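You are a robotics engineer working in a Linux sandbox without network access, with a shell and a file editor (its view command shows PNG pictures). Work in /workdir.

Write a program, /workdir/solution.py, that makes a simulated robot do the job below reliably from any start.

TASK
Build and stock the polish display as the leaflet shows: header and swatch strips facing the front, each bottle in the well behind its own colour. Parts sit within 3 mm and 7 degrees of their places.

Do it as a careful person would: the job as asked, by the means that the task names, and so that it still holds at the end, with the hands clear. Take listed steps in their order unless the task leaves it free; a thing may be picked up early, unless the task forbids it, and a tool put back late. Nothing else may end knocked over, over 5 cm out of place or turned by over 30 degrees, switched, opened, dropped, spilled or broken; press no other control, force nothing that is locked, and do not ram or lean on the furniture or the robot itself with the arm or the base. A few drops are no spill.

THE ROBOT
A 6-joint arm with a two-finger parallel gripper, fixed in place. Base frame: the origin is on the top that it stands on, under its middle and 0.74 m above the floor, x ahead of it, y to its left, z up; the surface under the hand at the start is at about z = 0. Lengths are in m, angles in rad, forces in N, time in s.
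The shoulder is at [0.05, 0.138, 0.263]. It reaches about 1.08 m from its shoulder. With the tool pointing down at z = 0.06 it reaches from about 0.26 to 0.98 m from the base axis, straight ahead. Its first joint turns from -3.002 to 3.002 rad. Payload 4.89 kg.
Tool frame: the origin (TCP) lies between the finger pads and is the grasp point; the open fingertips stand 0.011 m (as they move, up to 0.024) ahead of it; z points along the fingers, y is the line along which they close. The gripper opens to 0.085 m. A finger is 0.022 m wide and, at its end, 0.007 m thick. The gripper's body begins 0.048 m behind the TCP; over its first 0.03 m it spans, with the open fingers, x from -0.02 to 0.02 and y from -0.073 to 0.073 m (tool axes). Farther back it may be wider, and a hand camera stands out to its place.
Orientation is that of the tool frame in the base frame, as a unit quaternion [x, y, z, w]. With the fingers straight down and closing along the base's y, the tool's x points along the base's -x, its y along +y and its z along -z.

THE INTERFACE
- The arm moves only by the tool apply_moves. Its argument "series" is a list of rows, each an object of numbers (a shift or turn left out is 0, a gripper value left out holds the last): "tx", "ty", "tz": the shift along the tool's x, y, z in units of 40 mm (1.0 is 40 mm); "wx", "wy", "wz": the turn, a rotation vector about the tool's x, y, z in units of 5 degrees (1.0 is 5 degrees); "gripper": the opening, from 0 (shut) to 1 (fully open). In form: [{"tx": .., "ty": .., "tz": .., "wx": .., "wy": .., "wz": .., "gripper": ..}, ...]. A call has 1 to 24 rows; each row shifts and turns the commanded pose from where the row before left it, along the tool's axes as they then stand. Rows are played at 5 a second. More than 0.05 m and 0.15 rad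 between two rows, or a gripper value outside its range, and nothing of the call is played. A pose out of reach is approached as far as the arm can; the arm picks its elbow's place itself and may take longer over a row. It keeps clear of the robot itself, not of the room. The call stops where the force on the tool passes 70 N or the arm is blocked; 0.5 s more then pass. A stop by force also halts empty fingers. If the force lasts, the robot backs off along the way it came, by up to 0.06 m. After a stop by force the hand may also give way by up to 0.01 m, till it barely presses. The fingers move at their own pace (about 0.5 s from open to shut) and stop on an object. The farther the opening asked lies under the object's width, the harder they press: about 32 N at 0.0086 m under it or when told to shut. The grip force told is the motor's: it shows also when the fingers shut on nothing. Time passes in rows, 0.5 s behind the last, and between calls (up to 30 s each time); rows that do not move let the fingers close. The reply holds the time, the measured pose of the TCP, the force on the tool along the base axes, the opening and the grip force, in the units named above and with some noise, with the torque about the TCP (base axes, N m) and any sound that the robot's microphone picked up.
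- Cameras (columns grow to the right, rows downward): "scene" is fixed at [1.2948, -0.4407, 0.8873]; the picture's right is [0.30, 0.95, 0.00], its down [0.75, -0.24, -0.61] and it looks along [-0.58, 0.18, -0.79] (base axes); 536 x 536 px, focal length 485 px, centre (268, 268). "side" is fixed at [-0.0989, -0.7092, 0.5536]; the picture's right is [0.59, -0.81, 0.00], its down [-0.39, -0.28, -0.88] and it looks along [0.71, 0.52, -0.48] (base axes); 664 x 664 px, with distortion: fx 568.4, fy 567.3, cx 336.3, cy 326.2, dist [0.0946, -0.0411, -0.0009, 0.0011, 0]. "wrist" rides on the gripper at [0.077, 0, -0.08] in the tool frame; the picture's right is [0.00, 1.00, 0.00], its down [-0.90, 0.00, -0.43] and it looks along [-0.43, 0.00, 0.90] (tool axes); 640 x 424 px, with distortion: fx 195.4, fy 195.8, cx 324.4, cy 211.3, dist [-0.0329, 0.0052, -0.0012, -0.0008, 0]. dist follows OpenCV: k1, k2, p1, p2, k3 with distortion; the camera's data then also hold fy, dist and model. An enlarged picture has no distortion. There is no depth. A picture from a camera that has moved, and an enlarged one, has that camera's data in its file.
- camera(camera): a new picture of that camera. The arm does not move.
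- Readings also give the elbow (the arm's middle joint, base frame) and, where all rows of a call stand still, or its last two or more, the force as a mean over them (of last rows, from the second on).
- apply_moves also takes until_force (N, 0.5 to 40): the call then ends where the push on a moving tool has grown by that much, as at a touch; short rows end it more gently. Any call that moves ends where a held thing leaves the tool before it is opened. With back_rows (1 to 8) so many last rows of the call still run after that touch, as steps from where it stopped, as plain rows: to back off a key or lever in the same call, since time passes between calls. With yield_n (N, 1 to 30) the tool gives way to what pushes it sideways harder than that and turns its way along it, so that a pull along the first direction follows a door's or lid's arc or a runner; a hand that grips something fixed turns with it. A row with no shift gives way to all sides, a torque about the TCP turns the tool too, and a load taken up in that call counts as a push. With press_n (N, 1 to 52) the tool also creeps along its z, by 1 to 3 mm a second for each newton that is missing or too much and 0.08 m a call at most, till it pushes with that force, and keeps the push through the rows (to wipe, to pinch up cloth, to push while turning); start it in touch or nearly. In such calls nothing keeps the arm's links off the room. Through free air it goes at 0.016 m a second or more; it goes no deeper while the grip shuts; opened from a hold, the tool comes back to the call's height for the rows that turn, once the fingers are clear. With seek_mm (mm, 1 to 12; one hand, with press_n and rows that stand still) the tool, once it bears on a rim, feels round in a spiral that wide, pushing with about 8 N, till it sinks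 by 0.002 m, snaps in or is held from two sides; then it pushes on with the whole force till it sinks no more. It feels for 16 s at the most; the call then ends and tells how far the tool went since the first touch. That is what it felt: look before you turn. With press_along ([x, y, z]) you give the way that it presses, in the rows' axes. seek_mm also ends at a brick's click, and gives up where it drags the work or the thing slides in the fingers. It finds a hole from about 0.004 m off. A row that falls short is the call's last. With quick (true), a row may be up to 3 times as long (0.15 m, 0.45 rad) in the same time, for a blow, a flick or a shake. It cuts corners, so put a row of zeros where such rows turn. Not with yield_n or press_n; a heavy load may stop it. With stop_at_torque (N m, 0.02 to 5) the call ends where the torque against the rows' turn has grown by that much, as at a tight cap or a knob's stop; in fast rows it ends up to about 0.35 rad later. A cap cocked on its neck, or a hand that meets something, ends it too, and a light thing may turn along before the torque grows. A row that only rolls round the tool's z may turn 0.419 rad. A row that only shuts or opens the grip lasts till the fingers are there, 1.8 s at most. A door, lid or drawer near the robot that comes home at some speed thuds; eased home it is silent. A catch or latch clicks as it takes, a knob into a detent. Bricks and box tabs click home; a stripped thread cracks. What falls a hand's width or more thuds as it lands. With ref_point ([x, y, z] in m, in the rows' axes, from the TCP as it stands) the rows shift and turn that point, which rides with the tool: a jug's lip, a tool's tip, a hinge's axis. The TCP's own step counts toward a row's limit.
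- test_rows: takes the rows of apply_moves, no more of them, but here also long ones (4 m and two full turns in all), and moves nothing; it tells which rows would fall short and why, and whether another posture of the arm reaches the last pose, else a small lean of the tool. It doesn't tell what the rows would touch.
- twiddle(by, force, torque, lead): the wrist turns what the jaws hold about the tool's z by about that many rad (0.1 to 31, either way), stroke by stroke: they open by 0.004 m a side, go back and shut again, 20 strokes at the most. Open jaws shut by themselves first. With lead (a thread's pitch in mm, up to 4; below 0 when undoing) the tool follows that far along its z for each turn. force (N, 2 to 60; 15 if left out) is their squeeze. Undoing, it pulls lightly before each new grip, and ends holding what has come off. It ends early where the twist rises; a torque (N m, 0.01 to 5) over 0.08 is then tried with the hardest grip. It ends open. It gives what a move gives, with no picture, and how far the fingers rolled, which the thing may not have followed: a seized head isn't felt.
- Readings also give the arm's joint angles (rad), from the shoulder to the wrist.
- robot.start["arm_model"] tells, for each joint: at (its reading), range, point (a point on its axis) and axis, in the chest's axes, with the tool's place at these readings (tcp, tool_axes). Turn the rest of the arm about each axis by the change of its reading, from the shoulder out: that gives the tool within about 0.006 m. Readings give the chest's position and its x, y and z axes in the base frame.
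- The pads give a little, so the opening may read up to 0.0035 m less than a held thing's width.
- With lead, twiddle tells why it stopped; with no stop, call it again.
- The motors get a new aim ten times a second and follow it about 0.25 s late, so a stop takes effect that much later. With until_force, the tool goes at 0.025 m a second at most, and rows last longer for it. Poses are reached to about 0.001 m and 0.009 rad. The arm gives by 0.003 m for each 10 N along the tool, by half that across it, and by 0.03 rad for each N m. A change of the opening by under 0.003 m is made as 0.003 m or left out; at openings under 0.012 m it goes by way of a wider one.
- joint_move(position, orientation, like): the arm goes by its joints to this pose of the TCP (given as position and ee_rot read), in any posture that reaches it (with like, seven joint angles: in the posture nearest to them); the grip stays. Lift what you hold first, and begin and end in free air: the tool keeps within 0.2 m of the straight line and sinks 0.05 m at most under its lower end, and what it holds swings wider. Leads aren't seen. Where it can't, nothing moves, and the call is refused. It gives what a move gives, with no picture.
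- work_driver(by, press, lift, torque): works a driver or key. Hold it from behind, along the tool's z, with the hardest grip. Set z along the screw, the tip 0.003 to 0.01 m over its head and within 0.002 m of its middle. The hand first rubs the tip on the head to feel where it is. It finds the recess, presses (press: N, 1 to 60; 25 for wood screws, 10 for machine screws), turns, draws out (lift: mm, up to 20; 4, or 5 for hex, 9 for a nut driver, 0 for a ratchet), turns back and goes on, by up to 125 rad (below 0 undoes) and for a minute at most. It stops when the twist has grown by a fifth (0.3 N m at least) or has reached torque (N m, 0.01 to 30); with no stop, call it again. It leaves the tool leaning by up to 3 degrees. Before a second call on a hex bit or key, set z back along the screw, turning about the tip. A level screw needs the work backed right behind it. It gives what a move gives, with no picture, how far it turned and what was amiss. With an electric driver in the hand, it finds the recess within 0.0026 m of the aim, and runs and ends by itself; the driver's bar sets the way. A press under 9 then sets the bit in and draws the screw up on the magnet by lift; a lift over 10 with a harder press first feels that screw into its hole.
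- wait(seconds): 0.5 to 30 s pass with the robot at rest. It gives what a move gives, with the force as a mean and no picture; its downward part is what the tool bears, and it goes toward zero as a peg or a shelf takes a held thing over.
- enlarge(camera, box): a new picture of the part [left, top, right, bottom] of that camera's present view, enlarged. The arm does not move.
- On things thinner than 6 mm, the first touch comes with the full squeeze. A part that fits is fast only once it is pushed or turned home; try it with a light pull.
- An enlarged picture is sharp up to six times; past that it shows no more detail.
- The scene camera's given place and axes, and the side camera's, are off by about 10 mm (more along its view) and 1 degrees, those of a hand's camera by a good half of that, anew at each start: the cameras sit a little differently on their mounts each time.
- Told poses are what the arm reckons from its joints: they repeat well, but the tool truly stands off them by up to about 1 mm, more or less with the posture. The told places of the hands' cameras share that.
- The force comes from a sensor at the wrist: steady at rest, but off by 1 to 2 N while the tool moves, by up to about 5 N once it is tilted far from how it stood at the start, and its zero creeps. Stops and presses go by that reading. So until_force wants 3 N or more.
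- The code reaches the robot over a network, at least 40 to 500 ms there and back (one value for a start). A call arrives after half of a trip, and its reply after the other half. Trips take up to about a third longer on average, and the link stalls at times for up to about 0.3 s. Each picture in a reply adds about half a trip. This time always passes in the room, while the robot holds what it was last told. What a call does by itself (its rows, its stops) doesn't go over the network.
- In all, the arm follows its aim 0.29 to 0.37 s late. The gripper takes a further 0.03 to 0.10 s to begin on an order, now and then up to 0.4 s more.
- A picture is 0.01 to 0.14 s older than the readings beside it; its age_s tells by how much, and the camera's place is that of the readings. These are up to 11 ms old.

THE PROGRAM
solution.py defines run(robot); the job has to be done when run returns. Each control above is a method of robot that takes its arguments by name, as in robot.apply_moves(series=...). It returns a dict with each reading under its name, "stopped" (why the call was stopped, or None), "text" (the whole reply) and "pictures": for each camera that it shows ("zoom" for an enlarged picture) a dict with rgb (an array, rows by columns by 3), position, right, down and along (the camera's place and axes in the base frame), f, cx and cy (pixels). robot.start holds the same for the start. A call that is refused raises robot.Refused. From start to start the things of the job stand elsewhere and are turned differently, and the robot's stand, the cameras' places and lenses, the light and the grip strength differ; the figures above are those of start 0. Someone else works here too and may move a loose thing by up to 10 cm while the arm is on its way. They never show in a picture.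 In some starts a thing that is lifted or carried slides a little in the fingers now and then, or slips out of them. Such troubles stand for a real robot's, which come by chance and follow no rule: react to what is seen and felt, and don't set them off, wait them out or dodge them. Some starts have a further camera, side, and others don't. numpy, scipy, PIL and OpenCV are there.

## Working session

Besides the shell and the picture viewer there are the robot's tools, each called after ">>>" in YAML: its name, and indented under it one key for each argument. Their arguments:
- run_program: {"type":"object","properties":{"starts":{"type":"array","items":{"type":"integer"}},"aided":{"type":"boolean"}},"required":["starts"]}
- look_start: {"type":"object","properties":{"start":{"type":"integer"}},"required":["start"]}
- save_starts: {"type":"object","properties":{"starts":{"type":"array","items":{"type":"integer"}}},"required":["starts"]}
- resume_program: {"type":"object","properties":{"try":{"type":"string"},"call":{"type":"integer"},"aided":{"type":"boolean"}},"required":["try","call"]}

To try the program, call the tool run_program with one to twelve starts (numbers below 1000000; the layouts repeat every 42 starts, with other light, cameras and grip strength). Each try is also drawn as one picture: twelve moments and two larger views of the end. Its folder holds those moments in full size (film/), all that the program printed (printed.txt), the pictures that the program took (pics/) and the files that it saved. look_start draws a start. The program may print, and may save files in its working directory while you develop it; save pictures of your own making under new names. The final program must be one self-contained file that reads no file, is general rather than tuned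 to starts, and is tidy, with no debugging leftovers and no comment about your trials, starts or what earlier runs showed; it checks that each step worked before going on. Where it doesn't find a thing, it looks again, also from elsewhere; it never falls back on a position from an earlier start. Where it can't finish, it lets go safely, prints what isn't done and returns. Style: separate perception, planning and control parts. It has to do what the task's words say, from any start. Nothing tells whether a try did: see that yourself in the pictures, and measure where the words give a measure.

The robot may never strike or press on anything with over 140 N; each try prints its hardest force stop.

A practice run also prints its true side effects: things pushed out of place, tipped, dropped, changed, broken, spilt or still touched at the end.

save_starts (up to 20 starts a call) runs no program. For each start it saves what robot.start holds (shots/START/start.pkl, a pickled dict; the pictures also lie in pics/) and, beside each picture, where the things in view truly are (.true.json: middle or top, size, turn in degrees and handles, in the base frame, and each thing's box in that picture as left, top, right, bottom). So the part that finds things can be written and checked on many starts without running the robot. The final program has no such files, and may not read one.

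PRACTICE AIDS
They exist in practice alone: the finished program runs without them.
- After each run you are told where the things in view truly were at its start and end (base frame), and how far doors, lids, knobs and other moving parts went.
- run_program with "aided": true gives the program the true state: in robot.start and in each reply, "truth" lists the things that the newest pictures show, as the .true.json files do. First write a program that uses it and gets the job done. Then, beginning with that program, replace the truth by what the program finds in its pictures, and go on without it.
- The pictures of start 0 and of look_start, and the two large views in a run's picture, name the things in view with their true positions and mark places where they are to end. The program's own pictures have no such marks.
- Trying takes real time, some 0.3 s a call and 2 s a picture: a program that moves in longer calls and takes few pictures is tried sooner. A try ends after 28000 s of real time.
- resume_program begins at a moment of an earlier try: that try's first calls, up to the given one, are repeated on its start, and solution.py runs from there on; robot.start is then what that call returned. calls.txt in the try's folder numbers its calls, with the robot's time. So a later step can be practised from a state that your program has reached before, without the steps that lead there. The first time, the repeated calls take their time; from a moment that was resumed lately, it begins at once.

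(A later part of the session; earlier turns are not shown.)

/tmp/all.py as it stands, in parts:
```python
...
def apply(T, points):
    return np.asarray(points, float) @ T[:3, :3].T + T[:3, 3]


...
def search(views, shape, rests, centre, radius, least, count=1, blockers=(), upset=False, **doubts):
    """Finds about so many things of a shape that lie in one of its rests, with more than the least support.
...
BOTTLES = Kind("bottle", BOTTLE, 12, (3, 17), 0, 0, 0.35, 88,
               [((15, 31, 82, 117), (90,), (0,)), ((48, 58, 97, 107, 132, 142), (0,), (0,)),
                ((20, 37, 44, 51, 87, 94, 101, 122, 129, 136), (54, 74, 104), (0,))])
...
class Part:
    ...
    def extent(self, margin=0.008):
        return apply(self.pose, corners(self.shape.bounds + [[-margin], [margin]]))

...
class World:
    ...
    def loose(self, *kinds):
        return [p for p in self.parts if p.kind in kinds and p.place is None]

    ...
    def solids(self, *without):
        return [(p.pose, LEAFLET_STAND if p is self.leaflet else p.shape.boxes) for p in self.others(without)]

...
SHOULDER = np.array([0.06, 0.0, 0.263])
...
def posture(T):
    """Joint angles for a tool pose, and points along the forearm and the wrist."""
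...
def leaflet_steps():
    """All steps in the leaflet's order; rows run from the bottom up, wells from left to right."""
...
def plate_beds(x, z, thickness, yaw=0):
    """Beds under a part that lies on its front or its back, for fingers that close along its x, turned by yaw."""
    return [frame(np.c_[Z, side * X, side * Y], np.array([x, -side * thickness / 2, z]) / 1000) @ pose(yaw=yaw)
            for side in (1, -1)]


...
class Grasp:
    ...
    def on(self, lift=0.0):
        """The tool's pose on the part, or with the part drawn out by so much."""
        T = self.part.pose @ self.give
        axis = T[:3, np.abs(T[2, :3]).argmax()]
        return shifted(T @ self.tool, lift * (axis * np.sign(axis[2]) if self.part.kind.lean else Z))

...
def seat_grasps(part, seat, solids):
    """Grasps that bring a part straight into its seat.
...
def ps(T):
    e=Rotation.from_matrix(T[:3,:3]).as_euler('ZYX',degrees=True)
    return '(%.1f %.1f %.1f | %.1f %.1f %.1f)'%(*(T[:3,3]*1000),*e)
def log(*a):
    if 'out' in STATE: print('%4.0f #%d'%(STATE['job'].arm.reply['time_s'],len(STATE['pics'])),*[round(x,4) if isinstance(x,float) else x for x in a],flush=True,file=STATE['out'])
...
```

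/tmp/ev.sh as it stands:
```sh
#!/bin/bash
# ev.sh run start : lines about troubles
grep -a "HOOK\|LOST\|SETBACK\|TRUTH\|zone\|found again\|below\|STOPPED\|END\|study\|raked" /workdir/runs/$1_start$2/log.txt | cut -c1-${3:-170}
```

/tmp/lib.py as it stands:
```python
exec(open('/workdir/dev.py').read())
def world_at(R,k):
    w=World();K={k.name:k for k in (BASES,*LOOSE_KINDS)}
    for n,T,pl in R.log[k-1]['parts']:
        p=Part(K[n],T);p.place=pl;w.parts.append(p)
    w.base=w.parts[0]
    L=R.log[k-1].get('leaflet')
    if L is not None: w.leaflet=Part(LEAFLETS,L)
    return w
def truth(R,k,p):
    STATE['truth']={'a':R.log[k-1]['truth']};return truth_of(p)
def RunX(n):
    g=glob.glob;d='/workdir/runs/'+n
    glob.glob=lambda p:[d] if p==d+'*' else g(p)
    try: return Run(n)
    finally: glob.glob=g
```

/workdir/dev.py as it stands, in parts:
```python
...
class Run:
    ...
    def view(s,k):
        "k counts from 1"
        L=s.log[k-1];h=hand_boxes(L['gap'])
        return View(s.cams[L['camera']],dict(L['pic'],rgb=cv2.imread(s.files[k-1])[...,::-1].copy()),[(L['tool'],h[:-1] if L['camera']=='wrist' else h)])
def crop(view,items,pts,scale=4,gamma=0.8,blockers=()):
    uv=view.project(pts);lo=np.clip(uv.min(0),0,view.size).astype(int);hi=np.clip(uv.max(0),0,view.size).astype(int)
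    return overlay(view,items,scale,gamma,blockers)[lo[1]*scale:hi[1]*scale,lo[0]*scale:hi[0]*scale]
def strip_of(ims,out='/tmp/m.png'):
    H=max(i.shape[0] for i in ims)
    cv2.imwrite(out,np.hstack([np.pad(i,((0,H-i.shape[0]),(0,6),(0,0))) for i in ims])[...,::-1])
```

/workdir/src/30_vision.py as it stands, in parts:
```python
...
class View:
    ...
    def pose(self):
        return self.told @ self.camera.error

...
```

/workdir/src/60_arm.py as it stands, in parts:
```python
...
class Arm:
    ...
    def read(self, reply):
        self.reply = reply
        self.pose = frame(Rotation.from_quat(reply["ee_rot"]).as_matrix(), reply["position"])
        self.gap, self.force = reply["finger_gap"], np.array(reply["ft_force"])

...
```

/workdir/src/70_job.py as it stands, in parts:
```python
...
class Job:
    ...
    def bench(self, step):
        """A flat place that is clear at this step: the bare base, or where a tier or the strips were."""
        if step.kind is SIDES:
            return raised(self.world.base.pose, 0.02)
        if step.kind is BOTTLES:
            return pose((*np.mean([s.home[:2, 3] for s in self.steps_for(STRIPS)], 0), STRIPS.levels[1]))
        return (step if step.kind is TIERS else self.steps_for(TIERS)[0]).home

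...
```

>>> run_program:
  starts: [1,4,13,14,20,22,29,33]
  aided: true

```text
start 1: the program ran to its end; ended at 1464 s after 955 calls; force stops 0; side effects: none; picture: runs/028_start1/film.png
truly, at the start (base frame, m): display base middle [0.573, -0.257, 0.01], turned -1.0 degrees; stepped side middle [0.882, -0.258, 0.061], turned -3.0 degrees; display tier middle [0.941, -0.481, 0.023], turned 12.0 degrees; stepped side middle [0.978, -0.317, 0.061], turned -3.0 degrees; display tier middle [0.924, -0.381, 0.023], turned -3.0 degrees; header panel middle [0.935, -0.209, 0.065], turned -3.0 degrees; red lacquer bottle middle [0.173, -0.24, 0.042], turned 10.0 degrees; pink lacquer bottle middle [0.327, -0.214, 0.042], turned 10.0 degrees; orange lacquer bottle middle [0.287, -0.44, 0.042], turned 10.0 degrees; yellow lacquer bottle middle [0.197, -0.382, 0.042], turned 10.0 degrees; cream swatch strip middle [0.573, -0.41, 0.017], turned 4.0 degrees; purple lacquer bottle middle [0.363, -0.427, 0.042], turned 10.0 degrees; blue lacquer bottle middle [0.274, -0.369, 0.042], turned 10.0 degrees; teal lacquer bottle middle [0.185, -0.311, 0.042], turned 10.0 degrees; green lacquer bottle middle [0.262, -0.298, 0.042], turned 10.0 degrees; silver swatch strip middle [0.578, -0.478, 0.017], turned 4.0 degrees
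truly, at the end (base frame, m): display base middle [0.573, -0.257, 0.01], turned -1.0 degrees; stepped side middle [0.462, -0.228, 0.063], turned 89.0 degrees; display tier middle [0.574, -0.211, 0.097], turned -1.0 degrees; stepped side middle [0.686, -0.231, 0.063], turned 89.0 degrees; display tier middle [0.574, -0.267, 0.062], turned -1.0 degrees; header panel middle [0.576, -0.173, 0.149], turned -1.0 degrees; red lacquer bottle middle [0.5, -0.316, 0.048], turned 6.0 degrees; pink lacquer bottle middle [0.549, -0.316, 0.048], turned -21.0 degrees; orange lacquer bottle middle [0.596, -0.317, 0.048], turned -6.0 degrees; yellow lacquer bottle middle [0.644, -0.318, 0.048], turned 5.0 degrees; cream swatch strip middle [0.572, -0.342, 0.025], turned -1.0 degrees; purple lacquer bottle middle [0.502, -0.259, 0.097], turned 27.0 degrees; blue lacquer bottle middle [0.551, -0.259, 0.097], turned 174.0 degrees; teal lacquer bottle middle [0.598, -0.261, 0.097], turned -172.0 degrees; green lacquer bottle middle [0.645, -0.261, 0.097], turned -6.0 degrees; silver swatch strip middle [0.574, -0.286, 0.074], turned -1.0 degrees
bottle 1 of the bottom row: it is not in the fingers
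bottle 1 of the middle row: it is not in the fingers
bottle 1 of the middle row: it is not in the fingers
bottle 1 of the middle row: it lay awkwardly and has to be taken anew
bottle 3 of the top row: it is not in the fingers
header: it is not in the fingers
The display is built and stocked.

start 4: the program ran to its end; ended at 1684 s after 1146 calls; force stops 0; side effects: none; picture: runs/028_start4/film.png
truly, at the start (base frame, m): display base middle [0.623, -0.196, 0.01], turned -3.0 degrees; stepped side middle [0.915, -0.219, 0.061], turned -3.0 degrees; display tier middle [0.956, -0.424, 0.023], turned -3.0 degrees; stepped side middle [1.012, -0.276, 0.061], turned -3.0 degrees; display tier middle [0.926, -0.331, 0.023], turned -7.0 degrees; header panel middle [0.967, -0.168, 0.065], turned -3.0 degrees; red lacquer bottle middle [0.201, -0.166, 0.042], turned 1.0 degrees; pink lacquer bottle middle [0.368, -0.169, 0.042], turned 59.0 degrees; orange lacquer bottle middle [0.282, -0.381, 0.042], turned 1.0 degrees; yellow lacquer bottle middle [0.203, -0.31, 0.042], turned 1.0 degrees; cream swatch strip middle [0.617, -0.35, 0.017], turned -8.0 degrees; purple lacquer bottle middle [0.36, -0.38, 0.042], turned 1.0 degrees; blue lacquer bottle middle [0.281, -0.309, 0.042], turned 1.0 degrees; teal lacquer bottle middle [0.202, -0.238, 0.042], turned 1.0 degrees; green lacquer bottle middle [0.28, -0.237, 0.042], turned 1.0 degrees; silver swatch strip middle [0.607, -0.417, 0.017], turned -8.0 degrees
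truly, at the end (base frame, m): display base middle [0.623, -0.196, 0.01], turned -3.0 degrees; stepped side middle [0.513, -0.162, 0.063], turned 87.0 degrees; display tier middle [0.627, -0.15, 0.097], turned -3.0 degrees; stepped side middle [0.737, -0.174, 0.063], turned 87.0 degrees; display tier middle [0.623, -0.206, 0.062], turned -3.0 degrees; header panel middle [0.629, -0.111, 0.149], turned -3.0 degrees; red lacquer bottle middle [0.548, -0.251, 0.048], turned -33.0 degrees; pink lacquer bottle middle [0.596, -0.254, 0.048], turned 11.0 degrees; orange lacquer bottle middle [0.644, -0.256, 0.048], turned -103.0 degrees; yellow lacquer bottle middle [0.691, -0.259, 0.048], turned -3.0 degrees; cream swatch strip middle [0.619, -0.281, 0.025], turned -3.0 degrees; purple lacquer bottle middle [0.552, -0.196, 0.097], turned -20.0 degrees; blue lacquer bottle middle [0.599, -0.199, 0.097], turned -18.0 degrees; teal lacquer bottle middle [0.647, -0.201, 0.097], turned 159.0 degrees; green lacquer bottle middle [0.695, -0.203, 0.097], turned 148.0 degrees; silver swatch strip middle [0.622, -0.226, 0.074], turned -3.0 degrees
top strip: it was moved
bottle 3 of the bottom row: it is not in the fingers
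solution.py:2030: UserWarning: Gimbal lock detected. Setting third angle to zero since it is not possible to uniquely determine all angles.
  turn=pick(step,*args);k=job.steps.index(step)
bottle 3 of the bottom row: it lay awkwardly and has to be taken anew
bottle 3 of the bottom row: it lay awkwardly and has to be taken anew
bottle 3 of the bottom row: it lay awkwardly and has to be taken anew
bottle 3 of the bottom row: it lay awkwardly and has to be taken anew
bottle 3 of the bottom row: it lay awkwardly and has to be taken anew
bottle 1 of the middle row: it is not in the fingers
bottle 2 of the middle row: it is not in the fingers
bottle 4 of the top row: it is not in the fingers
bottle 4 of the top row: it lay awkwardly and has to be taken anew
bottle 4 of the top row: it is not in the fingers
bottle 4 of the top row: it was moved
The display is built and stocked.

start 13: the program ran to its end; ended at 2199 s after 1294 calls; force stops 0; side effects: none; picture: runs/028_start13/film.png
truly, at the start (base frame, m): display base middle [0.639, -0.217, 0.01], turned 6.0 degrees; stepped side middle [0.9, -0.209, 0.061], turned 2.0 degrees; display tier middle [0.956, -0.41, 0.023], turned 2.0 degrees; stepped side middle [1.002, -0.259, 0.061], turned 2.0 degrees; display tier middle [0.923, -0.343, 0.023], turned 2.0 degrees; header panel middle [0.949, -0.155, 0.065], turned 2.0 degrees; red lacquer bottle middle [0.254, -0.163, 0.042], turned 0.0 degrees; pink lacquer bottle middle [0.41, -0.162, 0.042], turned 0.0 degrees; orange lacquer bottle middle [0.334, -0.378, 0.042], turned 0.0 degrees; yellow lacquer bottle middle [0.255, -0.307, 0.042], turned 0.0 degrees; cream swatch strip middle [0.64, -0.359, 0.017], turned 0.0 degrees; purple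 lacquer bottle middle [0.412, -0.378, 0.042], turned 0.0 degrees; blue lacquer bottle middle [0.333, -0.306, 0.042], turned 0.0 degrees; teal lacquer bottle middle [0.255, -0.235, 0.042], turned 0.0 degrees; green lacquer bottle middle [0.333, -0.234, 0.042], turned 0.0 degrees; silver swatch strip middle [0.64, -0.427, 0.017], turned 0.0 degrees
truly, at the end (base frame, m): display base middle [0.639, -0.217, 0.01], turned 6.0 degrees; stepped side middle [0.524, -0.201, 0.063], turned 96.0 degrees; display tier middle [0.634, -0.171, 0.097], turned 6.0 degrees; stepped side middle [0.747, -0.177, 0.063], turned 96.0 degrees; display tier middle [0.641, -0.227, 0.062], turned 6.0 degrees; header panel middle [0.949, -0.155, 0.065], turned 2.0 degrees; red lacquer bottle middle [0.574, -0.283, 0.048], turned -24.0 degrees; pink lacquer bottle middle [0.621, -0.277, 0.048], turned -38.0 degrees; orange lacquer bottle middle [0.67, -0.272, 0.048], turned -42.0 degrees; yellow lacquer bottle middle [0.718, -0.267, 0.048], turned -9.0 degrees; cream swatch strip middle [0.648, -0.302, 0.025], turned 6.0 degrees; purple lacquer bottle middle [0.568, -0.227, 0.097], turned -27.0 degrees; blue lacquer bottle middle [0.617, -0.222, 0.097], turned 153.0 degrees; teal lacquer bottle middle [0.664, -0.217, 0.097], turned -9.0 degrees; green lacquer bottle middle [0.712, -0.213, 0.097], turned -23.0 degrees; silver swatch strip middle [0.643, -0.244, 0.074], turned 6.0 degrees
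bottle 3 of the bottom row: it is not in the fingers
bottle 2 of the middle row: it is not in the fingers
bottle 3 of the top row: it is not in the fingers
Stopped: strict
Not done: bottle 3 of the top row

start 14: the program ran to its end; ended at 3390 s after 1755 calls; force stops 0; side effects: none; picture: runs/028_start14/film.png
truly, at the start (base frame, m): display base middle [0.664, -0.213, 0.01], turned -6.0 degrees; stepped side middle [0.931, -0.22, 0.061], turned 6.0 degrees; display tier middle [1.002, -0.417, 0.023], turned 6.0 degrees; stepped side middle [1.036, -0.262, 0.061], turned 6.0 degrees; display tier middle [0.993, -0.334, 0.023], turned 6.0 degrees; header panel middle [0.976, -0.162, 0.065], turned 6.0 degrees; red lacquer bottle middle [0.294, -0.183, 0.042], turned -5.0 degrees; pink lacquer bottle middle [0.45, -0.195, 0.042], turned -5.0 degrees; orange lacquer bottle middle [0.355, -0.404, 0.042], turned -5.0 degrees; yellow lacquer bottle middle [0.283, -0.326, 0.042], turned -5.0 degrees; cream swatch strip middle [0.684, -0.361, 0.017], turned -1.0 degrees; purple lacquer bottle middle [0.432, -0.41, 0.042], turned -5.0 degrees; blue lacquer bottle middle [0.36, -0.332, 0.042], turned -5.0 degrees; teal lacquer bottle middle [0.288, -0.254, 0.042], turned -5.0 degrees; green lacquer bottle middle [0.366, -0.26, 0.042], turned -5.0 degrees; silver swatch strip middle [0.683, -0.429, 0.017], turned -1.0 degrees
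truly, at the end (base frame, m): display base middle [0.664, -0.213, 0.01], turned -6.0 degrees; stepped side middle [0.556, -0.173, 0.063], turned 84.0 degrees; display tier middle [0.67, -0.167, 0.097], turned -6.0 degrees; stepped side middle [0.779, -0.196, 0.063], turned 84.0 degrees; display tier middle [0.664, -0.222, 0.062], turned -6.0 degrees; header panel middle [0.976, -0.162, 0.065], turned 6.0 degrees; red lacquer bottle middle [0.587, -0.263, 0.048], turned -43.0 degrees; pink lacquer bottle middle [0.634, -0.269, 0.048], turned -55.0 degrees; orange lacquer bottle middle [0.666, -0.27, 0.049], turned -40.0 degrees; yellow lacquer bottle middle [0.729, -0.279, 0.048], turned -25.0 degrees; cream swatch strip middle [0.655, -0.297, 0.025], turned -6.0 degrees; purple lacquer bottle middle [0.594, -0.208, 0.097], turned -40.0 degrees; blue lacquer bottle middle [0.641, -0.212, 0.097], turned -130.0 degrees; teal lacquer bottle middle [0.69, -0.218, 0.097], turned -39.0 degrees; green lacquer bottle middle [0.737, -0.223, 0.097], turned 140.0 degrees; silver swatch strip middle [0.662, -0.24, 0.074], turned -6.0 degrees
bottle 3 of the bottom row: it is not in the fingers
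bottle 4 of the bottom row: there is no way to take it
bottle 4 of the bottom row: there is no way to take it
bottle 4 of the bottom row: there is no way to take it
bottle 4 of the bottom row: there is no way to take it
bottle 2 of the middle row: it is not in the fingers
bottle 1 of the top row: it is not in the fingers
solution.py:2030: UserWarning: Gimbal lock detected. Setting third angle to zero since it is not possible to uniquely determine all angles.
  turn=pick(step,*args);k=job.steps.index(step)
bottle 1 of the top row: it lay awkwardly and has to be taken anew
bottle 1 of the top row: it lay awkwardly and has to be taken anew
bottle 3 of the bottom row: there is no way to take it
bottle 3 of the bottom row: there is no way to take it
Stopped: strict
Not done: bottle 3 of the bottom row

start 20: the program ran to its end; ended at 1394 s after 879 calls; force stops 0; side effects: none; picture: runs/028_start20/film.png
truly, at the start (base frame, m): display base middle [0.58, -0.228, 0.01], turned 0.0 degrees; stepped side middle [0.871, -0.204, 0.061], turned -1.0 degrees; display tier middle [0.918, -0.408, 0.023], turned -1.0 degrees; stepped side middle [0.97, -0.258, 0.061], turned -1.0 degrees; display tier middle [0.867, -0.321, 0.023], turned 177.0 degrees; header panel middle [0.922, -0.152, 0.065], turned -1.0 degrees; red lacquer bottle middle [0.211, -0.166, 0.042], turned -1.0 degrees; pink lacquer bottle middle [0.367, -0.168, 0.042], turned -1.0 degrees; orange lacquer bottle middle [0.286, -0.383, 0.042], turned -1.0 degrees; yellow lacquer bottle middle [0.209, -0.31, 0.042], turned -1.0 degrees; cream swatch strip middle [0.59, -0.359, 0.017], turned 0.0 degrees; purple lacquer bottle middle [0.364, -0.384, 0.042], turned -1.0 degrees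; blue lacquer bottle middle [0.287, -0.311, 0.042], turned -1.0 degrees; teal lacquer bottle middle [0.21, -0.238, 0.042], turned -1.0 degrees; green lacquer bottle middle [0.288, -0.239, 0.042], turned -1.0 degrees; silver swatch strip middle [0.59, -0.427, 0.017], turned 0.0 degrees
truly, at the end (base frame, m): display base middle [0.58, -0.228, 0.01], turned 0.0 degrees; stepped side middle [0.468, -0.201, 0.063], turned 90.0 degrees; display tier middle [0.58, -0.182, 0.097], turned 0.0 degrees; stepped side middle [0.692, -0.199, 0.063], turned 90.0 degrees; display tier middle [0.58, -0.238, 0.062], turned 0.0 degrees; header panel middle [0.58, -0.144, 0.149], turned 0.0 degrees; red lacquer bottle middle [0.509, -0.288, 0.048], turned -31.0 degrees; pink lacquer bottle middle [0.556, -0.288, 0.048], turned 135.0 degrees; orange lacquer bottle middle [0.605, -0.287, 0.048], turned -15.0 degrees; yellow lacquer bottle middle [0.651, -0.286, 0.048], turned 160.0 degrees; cream swatch strip middle [0.581, -0.313, 0.025], turned 0.0 degrees; purple lacquer bottle middle [0.509, -0.232, 0.097], turned -29.0 degrees; blue lacquer bottle middle [0.556, -0.23, 0.097], turned 160.0 degrees; teal lacquer bottle middle [0.603, -0.231, 0.097], turned 163.0 degrees; green lacquer bottle middle [0.651, -0.231, 0.097], turned 150.0 degrees; silver swatch strip middle [0.58, -0.257, 0.074], turned 0.0 degrees
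right side: it is not in the fingers
bottle 4 of the bottom row: it is not in the fingers
bottle 1 of the middle row: it is not in the fingers
bottle 2 of the middle row: it is not in the fingers
bottle 3 of the top row: it is not in the fingers
The display is built and stocked.

start 22: the program ran to its end; ended at 748 s after 910 calls; force stops 0; side effects: none; picture: runs/028_start22/film.png
truly, at the start (base frame, m): display base middle [0.62, -0.241, 0.01], turned 2.0 degrees; stepped side middle [0.85, -0.25, 0.061], turned 1.0 degrees; display tier middle [0.827, -0.479, 0.023], turned 16.0 degrees; stepped side middle [0.951, -0.301, 0.061], turned 1.0 degrees; display tier middle [0.903, -0.369, 0.023], turned 1.0 degrees; header panel middle [0.899, -0.196, 0.065], turned 1.0 degrees; red lacquer bottle middle [0.205, -0.23, 0.042], turned 4.0 degrees; pink lacquer bottle middle [0.36, -0.217, 0.042], turned 4.0 degrees; orange lacquer bottle middle [0.299, -0.439, 0.042], turned 4.0 degrees; yellow lacquer bottle middle [0.216, -0.373, 0.042], turned 4.0 degrees; cream swatch strip middle [0.595, -0.394, 0.017], turned -6.0 degrees; purple lacquer bottle middle [0.377, -0.433, 0.042], turned 4.0 degrees; blue lacquer bottle middle [0.294, -0.367, 0.042], turned 4.0 degrees; teal lacquer bottle middle [0.21, -0.301, 0.042], turned 4.0 degrees; green lacquer bottle middle [0.288, -0.295, 0.042], turned 4.0 degrees; silver swatch strip middle [0.588, -0.461, 0.017], turned -6.0 degrees
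truly, at the end (base frame, m): display base middle [0.62, -0.241, 0.01], turned 2.0 degrees; stepped side middle [0.85, -0.25, 0.061], turned 1.0 degrees; display tier middle [0.827, -0.479, 0.023], turned 16.0 degrees; stepped side middle [0.951, -0.301, 0.061], turned 1.0 degrees; display tier middle [0.903, -0.369, 0.023], turned 1.0 degrees; header panel middle [0.899, -0.196, 0.065], turned 1.0 degrees; red lacquer bottle middle [0.205, -0.23, 0.042], turned 4.0 degrees; pink lacquer bottle middle [0.36, -0.217, 0.042], turned 4.0 degrees; orange lacquer bottle middle [0.299, -0.439, 0.042], turned 4.0 degrees; yellow lacquer bottle middle [0.216, -0.373, 0.042], turned 4.0 degrees; cream swatch strip middle [0.595, -0.394, 0.017], turned -6.0 degrees; purple lacquer bottle middle [0.377, -0.433, 0.042], turned 4.0 degrees; blue lacquer bottle middle [0.294, -0.367, 0.042], turned 4.0 degrees; teal lacquer bottle middle [0.21, -0.301, 0.042], turned 4.0 degrees; green lacquer bottle middle [0.288, -0.295, 0.042], turned 4.0 degrees; silver swatch strip middle [0.588, -0.461, 0.017], turned -6.0 degrees
Stopped: only 1 of 2 of the kind 'side' were found
Not done: left side

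start 29: the program ran to its end; ended at 1457 s after 1042 calls; force stops 0; side effects: none; picture: runs/028_start29/film.png
truly, at the start (base frame, m): display base middle [0.636, -0.198, 0.01], turned -175.0 degrees; stepped side middle [0.921, -0.206, 0.061], turned -5.0 degrees; display tier middle [0.983, -0.426, 0.023], turned 174.0 degrees; stepped side middle [1.015, -0.268, 0.061], turned -5.0 degrees; display tier middle [0.98, -0.323, 0.023], turned 175.0 degrees; header panel middle [0.975, -0.158, 0.065], turned -5.0 degrees; red lacquer bottle middle [0.234, -0.182, 0.042], turned 0.0 degrees; pink lacquer bottle middle [0.39, -0.182, 0.042], turned 0.0 degrees; orange lacquer bottle middle [0.311, -0.398, 0.042], turned 0.0 degrees; yellow lacquer bottle middle [0.233, -0.326, 0.042], turned 0.0 degrees; cream swatch strip middle [0.633, -0.353, 0.017], turned 1.0 degrees; purple lacquer bottle middle [0.389, -0.398, 0.042], turned 0.0 degrees; blue lacquer bottle middle [0.311, -0.326, 0.042], turned 0.0 degrees; teal lacquer bottle middle [0.234, -0.254, 0.042], turned 0.0 degrees; green lacquer bottle middle [0.312, -0.254, 0.042], turned 0.0 degrees; silver swatch strip middle [0.635, -0.421, 0.017], turned 1.0 degrees
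truly, at the end (base frame, m): display base middle [0.636, -0.198, 0.01], turned -175.0 degrees; stepped side middle [0.751, -0.216, 0.063], turned -85.0 degrees; display tier middle [0.64, -0.243, 0.097], turned -175.0 degrees; stepped side middle [0.528, -0.236, 0.063], turned -85.0 degrees; display tier middle [0.636, -0.187, 0.062], turned -175.0 degrees; header panel middle [0.645, -0.28, 0.149], turned -175.0 degrees; red lacquer bottle middle [0.703, -0.132, 0.048], turned 159.0 degrees; pink lacquer bottle middle [0.656, -0.136, 0.048], turned 142.0 degrees; orange lacquer bottle middle [0.607, -0.14, 0.048], turned -98.0 degrees; yellow lacquer bottle middle [0.56, -0.145, 0.048], turned -10.0 degrees; cream swatch strip middle [0.629, -0.113, 0.025], turned -175.0 degrees; purple lacquer bottle middle [0.709, -0.187, 0.097], turned 51.0 degrees; blue lacquer bottle middle [0.661, -0.192, 0.097], turned 171.0 degrees; teal lacquer bottle middle [0.614, -0.197, 0.097], turned -9.0 degrees; green lacquer bottle middle [0.565, -0.201, 0.097], turned 156.0 degrees; silver swatch strip middle [0.635, -0.168, 0.074], turned -175.0 degrees
right side: it is not in the fingers
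top strip: it was moved
bottle 3 of the bottom row: it slid in the fingers
bottle 3 of the bottom row: it is not in the fingers
bottle 1 of the middle row: it is not in the fingers
bottle 1 of the middle row: the fingers met something beside it
bottle 1 of the middle row: it lay awkwardly and has to be taken anew
bottle 4 of the top row: it is not in the fingers
bottle 4 of the top row: there is no clear way
The display is built and stocked.

start 33: the program ran to its end; ended at 2251 s after 1351 calls; force stops 0; side effects: none; picture: runs/028_start33/film.png
truly, at the start (base frame, m): display base middle [0.691, -0.271, 0.01], turned -180.0 degrees; stepped side middle [0.929, -0.268, 0.061], turned -2.0 degrees; display tier middle [0.97, -0.473, 0.023], turned -2.0 degrees; stepped side middle [1.026, -0.325, 0.061], turned -2.0 degrees; display tier middle [0.974, -0.39, 0.023], turned -2.0 degrees; header panel middle [0.981, -0.217, 0.065], turned -2.0 degrees; red lacquer bottle middle [0.224, -0.225, 0.042], turned 2.0 degrees; pink lacquer bottle middle [0.391, -0.228, 0.042], turned 162.0 degrees; orange lacquer bottle middle [0.308, -0.439, 0.042], turned 2.0 degrees; yellow lacquer bottle middle [0.228, -0.369, 0.042], turned 2.0 degrees; cream swatch strip middle [0.64, -0.408, 0.017], turned 1.0 degrees; purple lacquer bottle middle [0.386, -0.437, 0.042], turned 2.0 degrees; blue lacquer bottle middle [0.306, -0.367, 0.042], turned 2.0 degrees; teal lacquer bottle middle [0.226, -0.297, 0.042], turned 2.0 degrees; green lacquer bottle middle [0.304, -0.295, 0.042], turned 2.0 degrees; silver swatch strip middle [0.642, -0.476, 0.017], turned 1.0 degrees
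truly, at the end (base frame, m): display base middle [0.691, -0.271, 0.01], turned -180.0 degrees; stepped side middle [0.803, -0.298, 0.063], turned -90.0 degrees; display tier middle [0.691, -0.316, 0.097], turned -180.0 degrees; stepped side middle [0.579, -0.299, 0.063], turned -90.0 degrees; display tier middle [0.691, -0.261, 0.062], turned -180.0 degrees; header panel middle [0.981, -0.217, 0.065], turned -2.0 degrees; red lacquer bottle middle [0.763, -0.211, 0.048], turned 163.0 degrees; pink lacquer bottle middle [0.715, -0.211, 0.048], turned -46.0 degrees; orange lacquer bottle middle [0.667, -0.211, 0.048], turned 167.0 degrees; yellow lacquer bottle middle [0.618, -0.212, 0.048], turned 176.0 degrees; cream swatch strip middle [0.69, -0.186, 0.025], turned -180.0 degrees; purple lacquer bottle middle [0.757, -0.248, 0.092], turned -140.0 degrees; blue lacquer bottle middle [0.306, -0.367, 0.042], turned 2.0 degrees; teal lacquer bottle middle [0.667, -0.267, 0.097], turned 161.0 degrees; green lacquer bottle middle [0.62, -0.268, 0.097], turned -15.0 degrees; silver swatch strip middle [0.691, -0.24, 0.074], turned -180.0 degrees
bottle 4 of the bottom row: it is not in the fingers
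bottle 1 of the middle row: it is not in the fingers
bottle 2 of the middle row: there is no way to take it
bottle 2 of the middle row: there is no way to take it
bottle 2 of the middle row: there is no way to take it
bottle 2 of the middle row: there is no way to take it
bottle 2 of the top row: it is not in the fingers
bottle 2 of the middle row: there is no way to take it
bottle 2 of the middle row: there is no way to take it
bottle 2 of the middle row: there is no way to take it
bottle 2 of the middle row: there is no way to take it
Stopped: strict
Not done: bottle 1 of the middle row
```

```bash
cd /workdir; grep -a "pick bottle 3 of the bottom\|found again" runs/028_start4/log.txt | head -14 | cut -c1-190; echo; /tmp/ev.sh 028 13 150 | tail -22; echo; /tmp/ev.sh 028 14 170 | grep -v "study\|TRUTH" | head -12; echo;  /tmp/ev.sh 028 33 170 | grep -v "study" | sed -n 6,22p
```

```text
 409 #108   found again strip (611.7 -385.8 4.3 | -6.6 -0.0 -28.5) 0.62 [-0.32 -0.49 -1.19] [-0.77 -0.94 -1.57]
 538 #146 pick bottle 3 of the bottom row (282.3 -380.3 3.4 | 0.7 0.2 -0.1) grasp (1.1 -4.1 74.2 | 105.0 -10.0 180.0) 90.0
 682 #170   found again bottle (452.9 -317.6 13.5 | -170.3 80.2 4.8) 0.66 [-0.09 -0.68 -1.27] [-0.32 -0.9  -1.4 ]
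 682 #170 pick bottle 3 of the bottom row (452.9 -317.6 13.5 | -170.3 80.2 4.8) grasp (-16.7 0.0 18.0 | 180.0 -90.0 0.0) -124.7835
 730 #176 pick bottle 3 of the bottom row (643.9 -404.0 24.0 | -126.4 -0.0 92.4) grasp (0.0 16.7 18.0 | 90.0 -90.0 0.0) -124.7835
 768 #182 pick bottle 3 of the bottom row (642.9 -403.7 23.1 | -125.0 -0.0 93.1) grasp (0.0 16.7 18.0 | 90.0 -90.0 0.0) -124.7835
 806 #188 pick bottle 3 of the bottom row (642.2 -403.0 24.7 | -122.7 -0.0 94.2) grasp (0.0 16.7 18.0 | 90.0 -90.0 0.0) -124.7835
 844 #194 pick bottle 3 of the bottom row (644.1 -403.0 24.5 | -124.0 0.0 93.6) grasp (0.0 16.7 18.0 | 90.0 -90.0 0.0) -124.7835
1366 #315   found again bottle (354.0 -207.3 18.4 | 11.7 88.8 -88.5) 0.6 [-1.46 -1.46 -1.41] [-1.52 -1.51 -1.48]
1496 #334   found again bottle (659.2 -412.7 9.4 | 176.9 0.3 0.4) 0.61 [-1.42 -1.41 -1.39] [-1.52 -1.51 -1.48]
1506 #338   found again bottle (602.9 -385.3 23.7 | -134.2 87.5 78.6) 0.64 [-0.12 -0.7  -1.32] [-0.32 -0.9  -1.4 ]
1594 #356   found again bottle (603.0 -385.4 23.1 | -158.0 88.0 54.9) 0.65 [-0.05 -0.63 -1.25] [-0.32 -0.9  -1.4 ]
1594 #356 pick bottle 3 of the bottom row (603.0 -385.4 23.1 | -158.0 88.0 54.9) grasp (-16.9 4.5 73.2 | -15.0 -45.0 180.0) -90.0

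1791 #391 zone [ 0.62 -0.09  0.  ] ['bottle'] [('bottle', 0.75), ('bottle', 0.69), ('bottle', 0.65), ('bottle', 0.65), ('bottle', 0.64), ('bottle', 0.
1829 #393 zone [ 0.3  -0.15  0.  ] ['bottle'] [('bottle', 0.56), ('bottle', 0.47), ('bottle', 0.43), ('bottle', 0.43), ('bottle', 0.39), ('bottle', 0.
1871 #397   study bottle (549.8 -246.6 37.0 | 78.0 76.1 -14.1) 0.3418 False [nan nan nan]
1882 #401   study bottle (454.5 -232.0 25.2 | 2.6 70.2 0.3) 0.1739 True [-0.32 -0.33 -0.33]
1896 #405   study bottle (571.9 -194.9 29.6 | 133.5 86.1 23.6) 0.2895 True [-0.62 -0.64 -0.66]
1912 #407 zone [ 0.96 -0.08  0.  ] ['bottle'] [('bottle', 0.59), ('bottle', 0.58), ('bottle', 0.56), ('bottle', 0.55), ('bottle', 0.46), ('bottle', 0.
1952 #411   study bottle (777.6 -151.8 116.9 | -116.4 89.2 -2.5) 0.1381 True [-0.47 -0.54 -0.51]
1972 #415   study bottle (687.1 -36.4 18.5 | -64.7 84.7 3.6) 0.2206 True [-0.42 -0.44 -0.44]
1985 #419   study bottle (766.8 -189.9 90.5 | 106.9 75.2 -157.5) 0.1746 True [-0.44 -0.49 -0.48]
1994 #421 zone [ 0.66 -0.37 -0.  ] ['bottle'] [('bottle', 0.71), ('bottle', 0.65), ('bottle', 0.62), ('bottle', 0.62), ('bottle', 0.61), ('bottle', 0.
2035 #425   study bottle (611.2 -195.8 12.6 | 91.7 75.0 -7.7) 0.3287 True [-1.52 -1.55 -1.51]
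2051 #429   study bottle (726.3 -138.4 24.1 | -159.8 0.7 0.3) 0.1953 True [-1.84 -1.98 -1.89]
2063 #433   study bottle (802.4 -246.9 54.6 | 8.0 72.2 179.9) 0.2518 True [-0.53 -0.54 -0.53]
2072 #435 zone [ 0.33 -0.45  0.  ] ['bottle'] [('bottle', 0.47), ('bottle', 0.43), ('bottle', 0.4), ('bottle', 0.39), ('bottle', 0.36), ('bottle', 0.3
2111 #439   study bottle (553.1 -339.7 62.2 | -101.5 81.4 163.5) 0.1848 True [-0.92 -1.04 -1.16]
2118 #443   study bottle (569.0 -344.1 29.3 | -78.5 76.6 10.9) 0.129 True [-0.44 -0.42 -0.38]
2128 #447   study bottle (625.7 -431.3 18.1 | 75.8 85.6 -104.7) 0.1315 True [-0.45 -0.42 -0.38]
2141 #449 zone [ 0.99 -0.38 -0.  ] ['bottle'] [('bottle', 0.45), ('bottle', 0.44)]
2185 #453   study bottle (743.7 -295.9 29.9 | -89.9 76.8 4.2) 0.1093 True [-0.43 -0.43 -0.42]
2194 #457   study bottle (728.9 -293.7 12.6 | 8.7 49.7 -1.4) 0.0791 True [-1.18 -1.22 -1.16]
2194 #457 STOPPED strict
2198 #457 END ['bottle 3 of the top row', 'header']

 126 #28 HOOK mode 258
 570 #142 HOOK drop bottle 3 of the bottom row 0.89 14 17
 578 #142   LOST at (683.3 -274.3 98.3 | 84.0 0.1 -0.3) 0.0 None
 581 #142 SETBACK bottle 3 of the bottom row it is not in the fingers (681.9 -280.3 219.7 | 84.0 -12.0 179.8) 0.0319
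 592 #144   below (-2.2 -0.2 1.2 | 0.0 -9.9 0.6) False 0.23
 603 #146 zone [ 0.68 -0.27  0.14] ['bottle'] [('bottle', 0.73), ('bottle', 0.7), ('bottle', 0.56), ('bottle', 0.55), ('bottle', 0.5), ('bottle', 0.48)]
 679 #160 zone [ 0.68 -0.27  0.14] ['bottle'] [('bottle', 0.68), ('bottle', 0.68), ('bottle', 0.66), ('bottle', 0.56), ('bottle', 0.55), ('bottle', 0.53)]
 754 #174 zone [ 0.65 -0.34  0.  ] ['bottle'] [('bottle', 0.76), ('bottle', 0.73), ('bottle', 0.68), ('bottle', 0.64), ('bottle', 0.56), ('bottle', 0.56)]
 838 #188 zone [ 0.33 -0.28  0.  ] ['bottle'] [('bottle', 0.76), ('bottle', 0.74), ('bottle', 0.73), ('bottle', 0.72), ('bottle', 0.72), ('bottle', 0.7)]
 917 #202 zone [ 0.98 -0.35  0.  ] ['bottle'] [('bottle', 0.6), ('bottle', 0.56), ('bottle', 0.54), ('bottle', 0.53), ('bottle', 0.47), ('bottle', 0.46)]
 996 #216 zone [ 0.68 -0.06  0.  ] ['bottle'] [('bottle', 0.75), ('bottle', 0.57), ('bottle', 0.49), ('bottle', 0.46), ('bottle', 0.42), ('bottle', 0.41)]
1064 #228 zone [ 0.36  0.02 -0.  ] ['bottle'] [('bottle', 0.71), ('bottle', 0.54), ('bottle', 0.46), ('bottle', 0.41), ('bottle', 0.4), ('bottle', 0.38)]

 606 #159 HOOK drop bottle 1 of the middle row 0.8876 25 30
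 616 #159   LOST at (763.0 -269.4 151.1 | -90.0 0.0 0.3) 0.0 None
 618 #159 SETBACK bottle 1 of the middle row it is not in the fingers (762.6 -265.3 274.9 | -90.0 -9.7 180.0) 0.032
 623 #159     TRUTH elsewhere purple lacquer bottle [0.757, -0.248, 0.092] -140.0 53
 623 #159     TRUTH tilt purple lacquer bottle [0.757, -0.248, 0.092] -140.0 53
 623 #159     TRUTH tilt silver swatch strip [0.691, -0.24, 0.074] -180.0 9
 627 #161   below (0.2 0.9 9.2 | 0.0 -0.1 -0.2) False 0.26
 636 #163 zone [ 0.76 -0.27  0.19] ['bottle'] [('bottle', 0.77), ('bottle', 0.73), ('bottle', 0.7), ('bottle', 0.67), ('bottle', 0.63), ('bottle', 0.61)]
 703 #177 zone [ 0.76 -0.27  0.19] ['bottle'] [('bottle', 0.67), ('bottle', 0.66), ('bottle', 0.62), ('bottle', 0.59), ('bottle', 0.53), ('bottle', 0.45)]
 749 #183 zone [ 0.69 -0.14 -0.  ] ['bottle'] [('bottle', 0.65), ('bottle', 0.65), ('bottle', 0.64), ('bottle', 0.62), ('bottle', 0.58), ('bottle', 0.56)]
 808 #196 zone [ 1.02 -0.17  0.  ] ['bottle'] [('bottle', 0.53), ('bottle', 0.46), ('bottle', 0.44), ('bottle', 0.41), ('bottle', 0.4), ('bottle', 0.39)]
 882 #210 zone [ 0.36 -0.17 -0.  ] ['bottle'] [('bottle', 0.68), ('bottle', 0.68), ('bottle', 0.67), ('bottle', 0.67), ('bottle', 0.65), ('bottle', 0.64)]
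 953 #224 zone [ 0.69 -0.42  0.  ] ['bottle'] [('bottle', 0.7), ('bottle', 0.66), ('bottle', 0.65), ('bottle', 0.64), ('bottle', 0.63), ('bottle', 0.58)]
1026 #237 zone [ 1.02 -0.47  0.  ] ['bottle'] [('bottle', 0.51), ('bottle', 0.44), ('bottle', 0.42), ('bottle', 0.42), ('bottle', 0.37), ('bottle', 0.37)]
1116 #251 zone [ 0.36 -0.47  0.  ] ['bottle'] [('bottle', 0.67), ('bottle', 0.66), ('bottle', 0.64), ('bottle', 0.64), ('bottle', 0.62), ('bottle', 0.6)]
1161 #259 SETBACK bottle 2 of the middle row there is no way to take it (496.0 -607.7 189.3 | -19.9 4.9 -179.9) 0.032
1191 #261 zone [ 0.31 -0.37  0.04] ['bottle'] [('bottle', 0.67), ('bottle', 0.67), ('bottle', 0.66), ('bottle', 0.63), ('bottle', 0.61), ('bottle', 0.59)]
```

```bash
cd /workdir && cut -c1-150 runs/028_start22/log.txt | head -40
```

```text
 701 #108 SURVEY base (620.8 -240.6 -0.9 | 2.0 -0.0 -0.1) 0.41 leaflet ('(-32.6 135.4 5.4 | -2.8 -0.2 -30.2)', 0.32) ['scene', 'side']
 701 #108   cam scene [ 5.82  9.   -2.29  0.19  1.26 -1.37]
 701 #108   cam wrist [-3.69 -5.41  8.43  0.4   0.56  0.71]
 701 #108   cam side [-2.14 -1.58 -4.83  0.09  0.45 -0.84]
 701 #108   part header (898.6 -192.1 3.6 | 1.8 0.3 2.1) 0.47  header [-0.   -1.73  0.49] yaw -0.8 tilt 0
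 701 #108   part side (850.4 -248.4 3.3 | 2.3 0.0 1.5) 0.45  stepped [-0.49 -0.06  0.74] yaw -1.3 tilt 0
 701 #108   part bottle (210.3 -300.8 2.4 | -0.8 0.2 0.2) 0.64 [-1.5  -0.65 -0.64] teal [-0.39 -0.08  1.59] yaw 4.8 tilt 0
 701 #108   part bottle (215.8 -372.9 2.1 | 0.8 0.1 0.1) 0.61 [-0.46 -0.55 -1.47] yellow [ 0.13 -0.03  1.86] yaw 3.2 tilt 0
 701 #108   part bottle (288.3 -294.8 2.4 | -0.3 -0.0 0.1) 0.6 [-1.4  -0.9  -1.41] green [-0.31 -0.11  1.61] yaw 4.3 tilt 0
 701 #108   part bottle (293.9 -367.1 2.3 | -1.2 0.0 -0.0) 0.6 [-1.47 -1.17 -0.69] blue [0.12 0.06 1.66] yaw 5.2 tilt 0
 701 #108   part bottle (372.0 -361.2 2.4 | 0.5 -0.2 -0.0) 0.58 [-1.12 -1.36 -1.44]
 701 #108   part bottle (366.2 -288.6 2.0 | -0.9 -0.2 0.2) 0.56 [-1.55 -1.54 -1.51]
 701 #108   part bottle (299.1 -439.0 2.1 | -1.1 0.1 -0.1) 0.56 [-0.47 -0.99 -1.46] orange [-0.19 -0.07  1.89] yaw 5.1 tilt 0
 701 #108   part bottle (204.7 -229.1 2.8 | -0.6 0.3 0.2) 0.56 [-0.69 -1.43 -1.37] red [ 0.12 -0.84  1.24] yaw 4.6 tilt 0
 701 #108   part bottle (282.9 -222.9 2.6 | -1.0 0.1 0.1) 0.54 [-0.55 -0.74 -0.91]
 701 #108   part bottle (377.7 -433.3 2.5 | -0.3 -0.1 -0.1) 0.52 [-1.02 -1.32 -0.78] purple [-0.58  0.27  1.5 ] yaw 4.3 tilt 0
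 701 #108   part strip (591.1 -428.3 2.0 | -5.6 0.1 -1.7) 0.57 [-0.93 -1.1  -1.68]
 701 #108   part bottle (360.7 -217.4 2.8 | -0.3 -0.1 0.0) 0.53 [-0.5  -0.81 -0.6 ] pink [-0.65  0.43  1.23] yaw 4.3 tilt 0
 701 #108   part bottle (221.8 -445.0 2.6 | 0.4 -0.1 0.0) 0.49 [-0.5 -0.5 -0.5]
 701 #108 HOOK mode 242
 701 #108 STOPPED only 1 of 2 of the kind 'side' were found
 748 #108 END ['left side', 'right side', 'middle tier', 'top tier', 'bottom strip', 'middle strip', 'top strip', 'bottle 1 of the bottom row', 'bottl
```

```bash
cd /workdir && /tmp/ev.sh 028 13 150 | grep -a -A3 "HOOK drop bottle 3 of the top"; cat > /tmp/d19.py <<'EOF'
exec(open('/tmp/lib.py').read())
import re
line=[l for l in open('runs/028_start13/log.txt') if 'HOOK drop bottle 3 of the top' in l][0];k0=int(re.search(r'#(\d+)',line).group(1))
ims=[]
for n,k in (('028_start13',k0),('028_start14',142),('028_start33',159)):
    R=RunX(n);ks=[j for j in range(k+1,k+8) if R.log[j-1]['tag']=='scan'][:2];print(n,ks)
    w=world_at(R,ks[0])
    ims.append(np.vstack([cv2.resize(crop(R.view(j),[],w.base.extent(0.06)+[0,0,0.03],2),(520,420)) for j in ks]))
strip_of(ims)
EOF
python /tmp/d19.py
```

```text
1081 #281 HOOK drop bottle 3 of the top row 0.9158 28 32
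1092 #281   LOST at (658.8 -160.8 186.4 | -84.1 0.3 -0.1) 0.0 None
1094 #281 SETBACK bottle 3 of the top row it is not in the fingers (658.2 -155.3 310.5 | -84.0 -9.9 179.8) 0.032
1103 #283   below (-0.2 -0.0 -0.6 | -0.0 2.8 0.2) False 0.23
028_start13 [284, 285]
028_start14 [145, 146]
028_start33 [162, 163]
```

View /tmp/m.png

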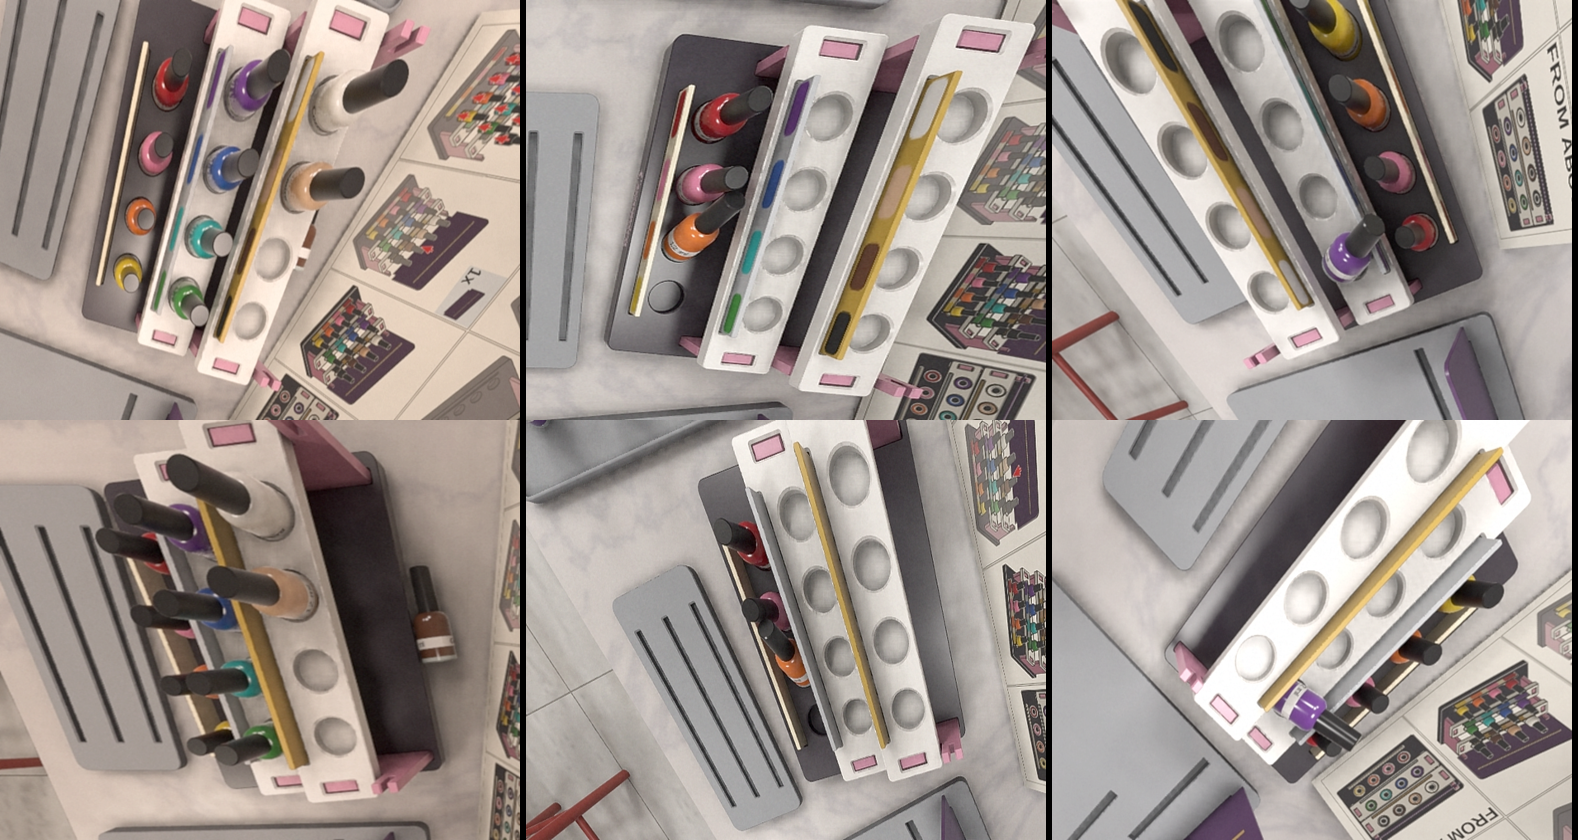

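```bash
cd /workdir && cat > /tmp/d20.py <<'EOF'
exec(open('/tmp/lib.py').read())
R=RunX('028_start4');w=world_at(R,177);p=min(w.loose(BOTTLES),key=lambda p:np.linalg.norm(p.middle-[.62,-.39,.02]));print(ps(p.pose))
seat=w.base.pose@leaflet_steps()[9].place;S=w.solids(p);bench=pose((611,-384,10)*np.array([.001]*3))
for swing in (0,-30,30,-60,60,-90,90,180):
    x,y,_=apply(inv(bench),SHOULDER)
    p.pose=bench@pose(yaw=np.degrees(np.arctan2(y,x))+swing)@inv(plate_beds(0,38,27)[0])
    t=time.time();g=list(islice(seat_grasps(p,seat,S),60));print(swing,ps(p.pose),len(g),g and ps(g[0].on()),'%.1f'%(time.time()-t),g and np.degrees(posture(g[0].on())[0]))
EOF
python /tmp/d20.py 2>&1 | grep -v -i "warn\|as_euler"
```

```text
(643.9 -404.0 24.0 | -126.37 -0.01 92.45)
0 (642.2 -405.7 23.5 | -124.87 0.00 90.00) 4 (582.1 -363.9 40.9 | 145.13 45.00 180.00) 0.5 [-51.61  50.67 122.8  217.23  78.25 -12.01]
-30 (627.1 -418.4 23.5 | -154.87 0.00 90.00) 0 [] 0.5 []
30 (648.9 -387.2 23.5 | -94.87 0.00 90.00) 8 (575.9 -381.0 40.9 | 175.13 45.00 180.00) 0.4 [-62.13  47.92 120.   196.33  53.51 -47.71]
-60 (607.8 -421.9 23.5 | 175.13 0.00 90.00) 0 [] 0.6 []
60 (645.4 -367.9 23.5 | -64.87 0.00 90.00) 12 (579.1 -399.0 40.9 | -154.87 45.00 180.00) 0.3 [-65.32  45.31 107.61 152.47  45.   -90.63]
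-90 (589.3 -415.2 23.5 | 145.13 0.00 90.00) 3 (631.1 -355.1 40.9 | -124.87 -45.00 -180.00) 0.5 [-28.79  52.48  87.29 133.72 134.68 -81.43]
90 (632.7 -352.8 23.5 | -34.87 0.00 90.00) 12 (590.9 -412.9 40.9 | -124.87 45.00 180.00) 0.3 [ -62.95   50.08   85.73  110.61   51.4  -127.03]
180 (579.8 -362.3 23.5 | 55.13 0.00 90.00) 4 (637.3 -407.8 40.4 | -20.36 43.08 -159.25) 0.1 [-46.82  77.93  22.84  53.88  88.13 161.  ]
```

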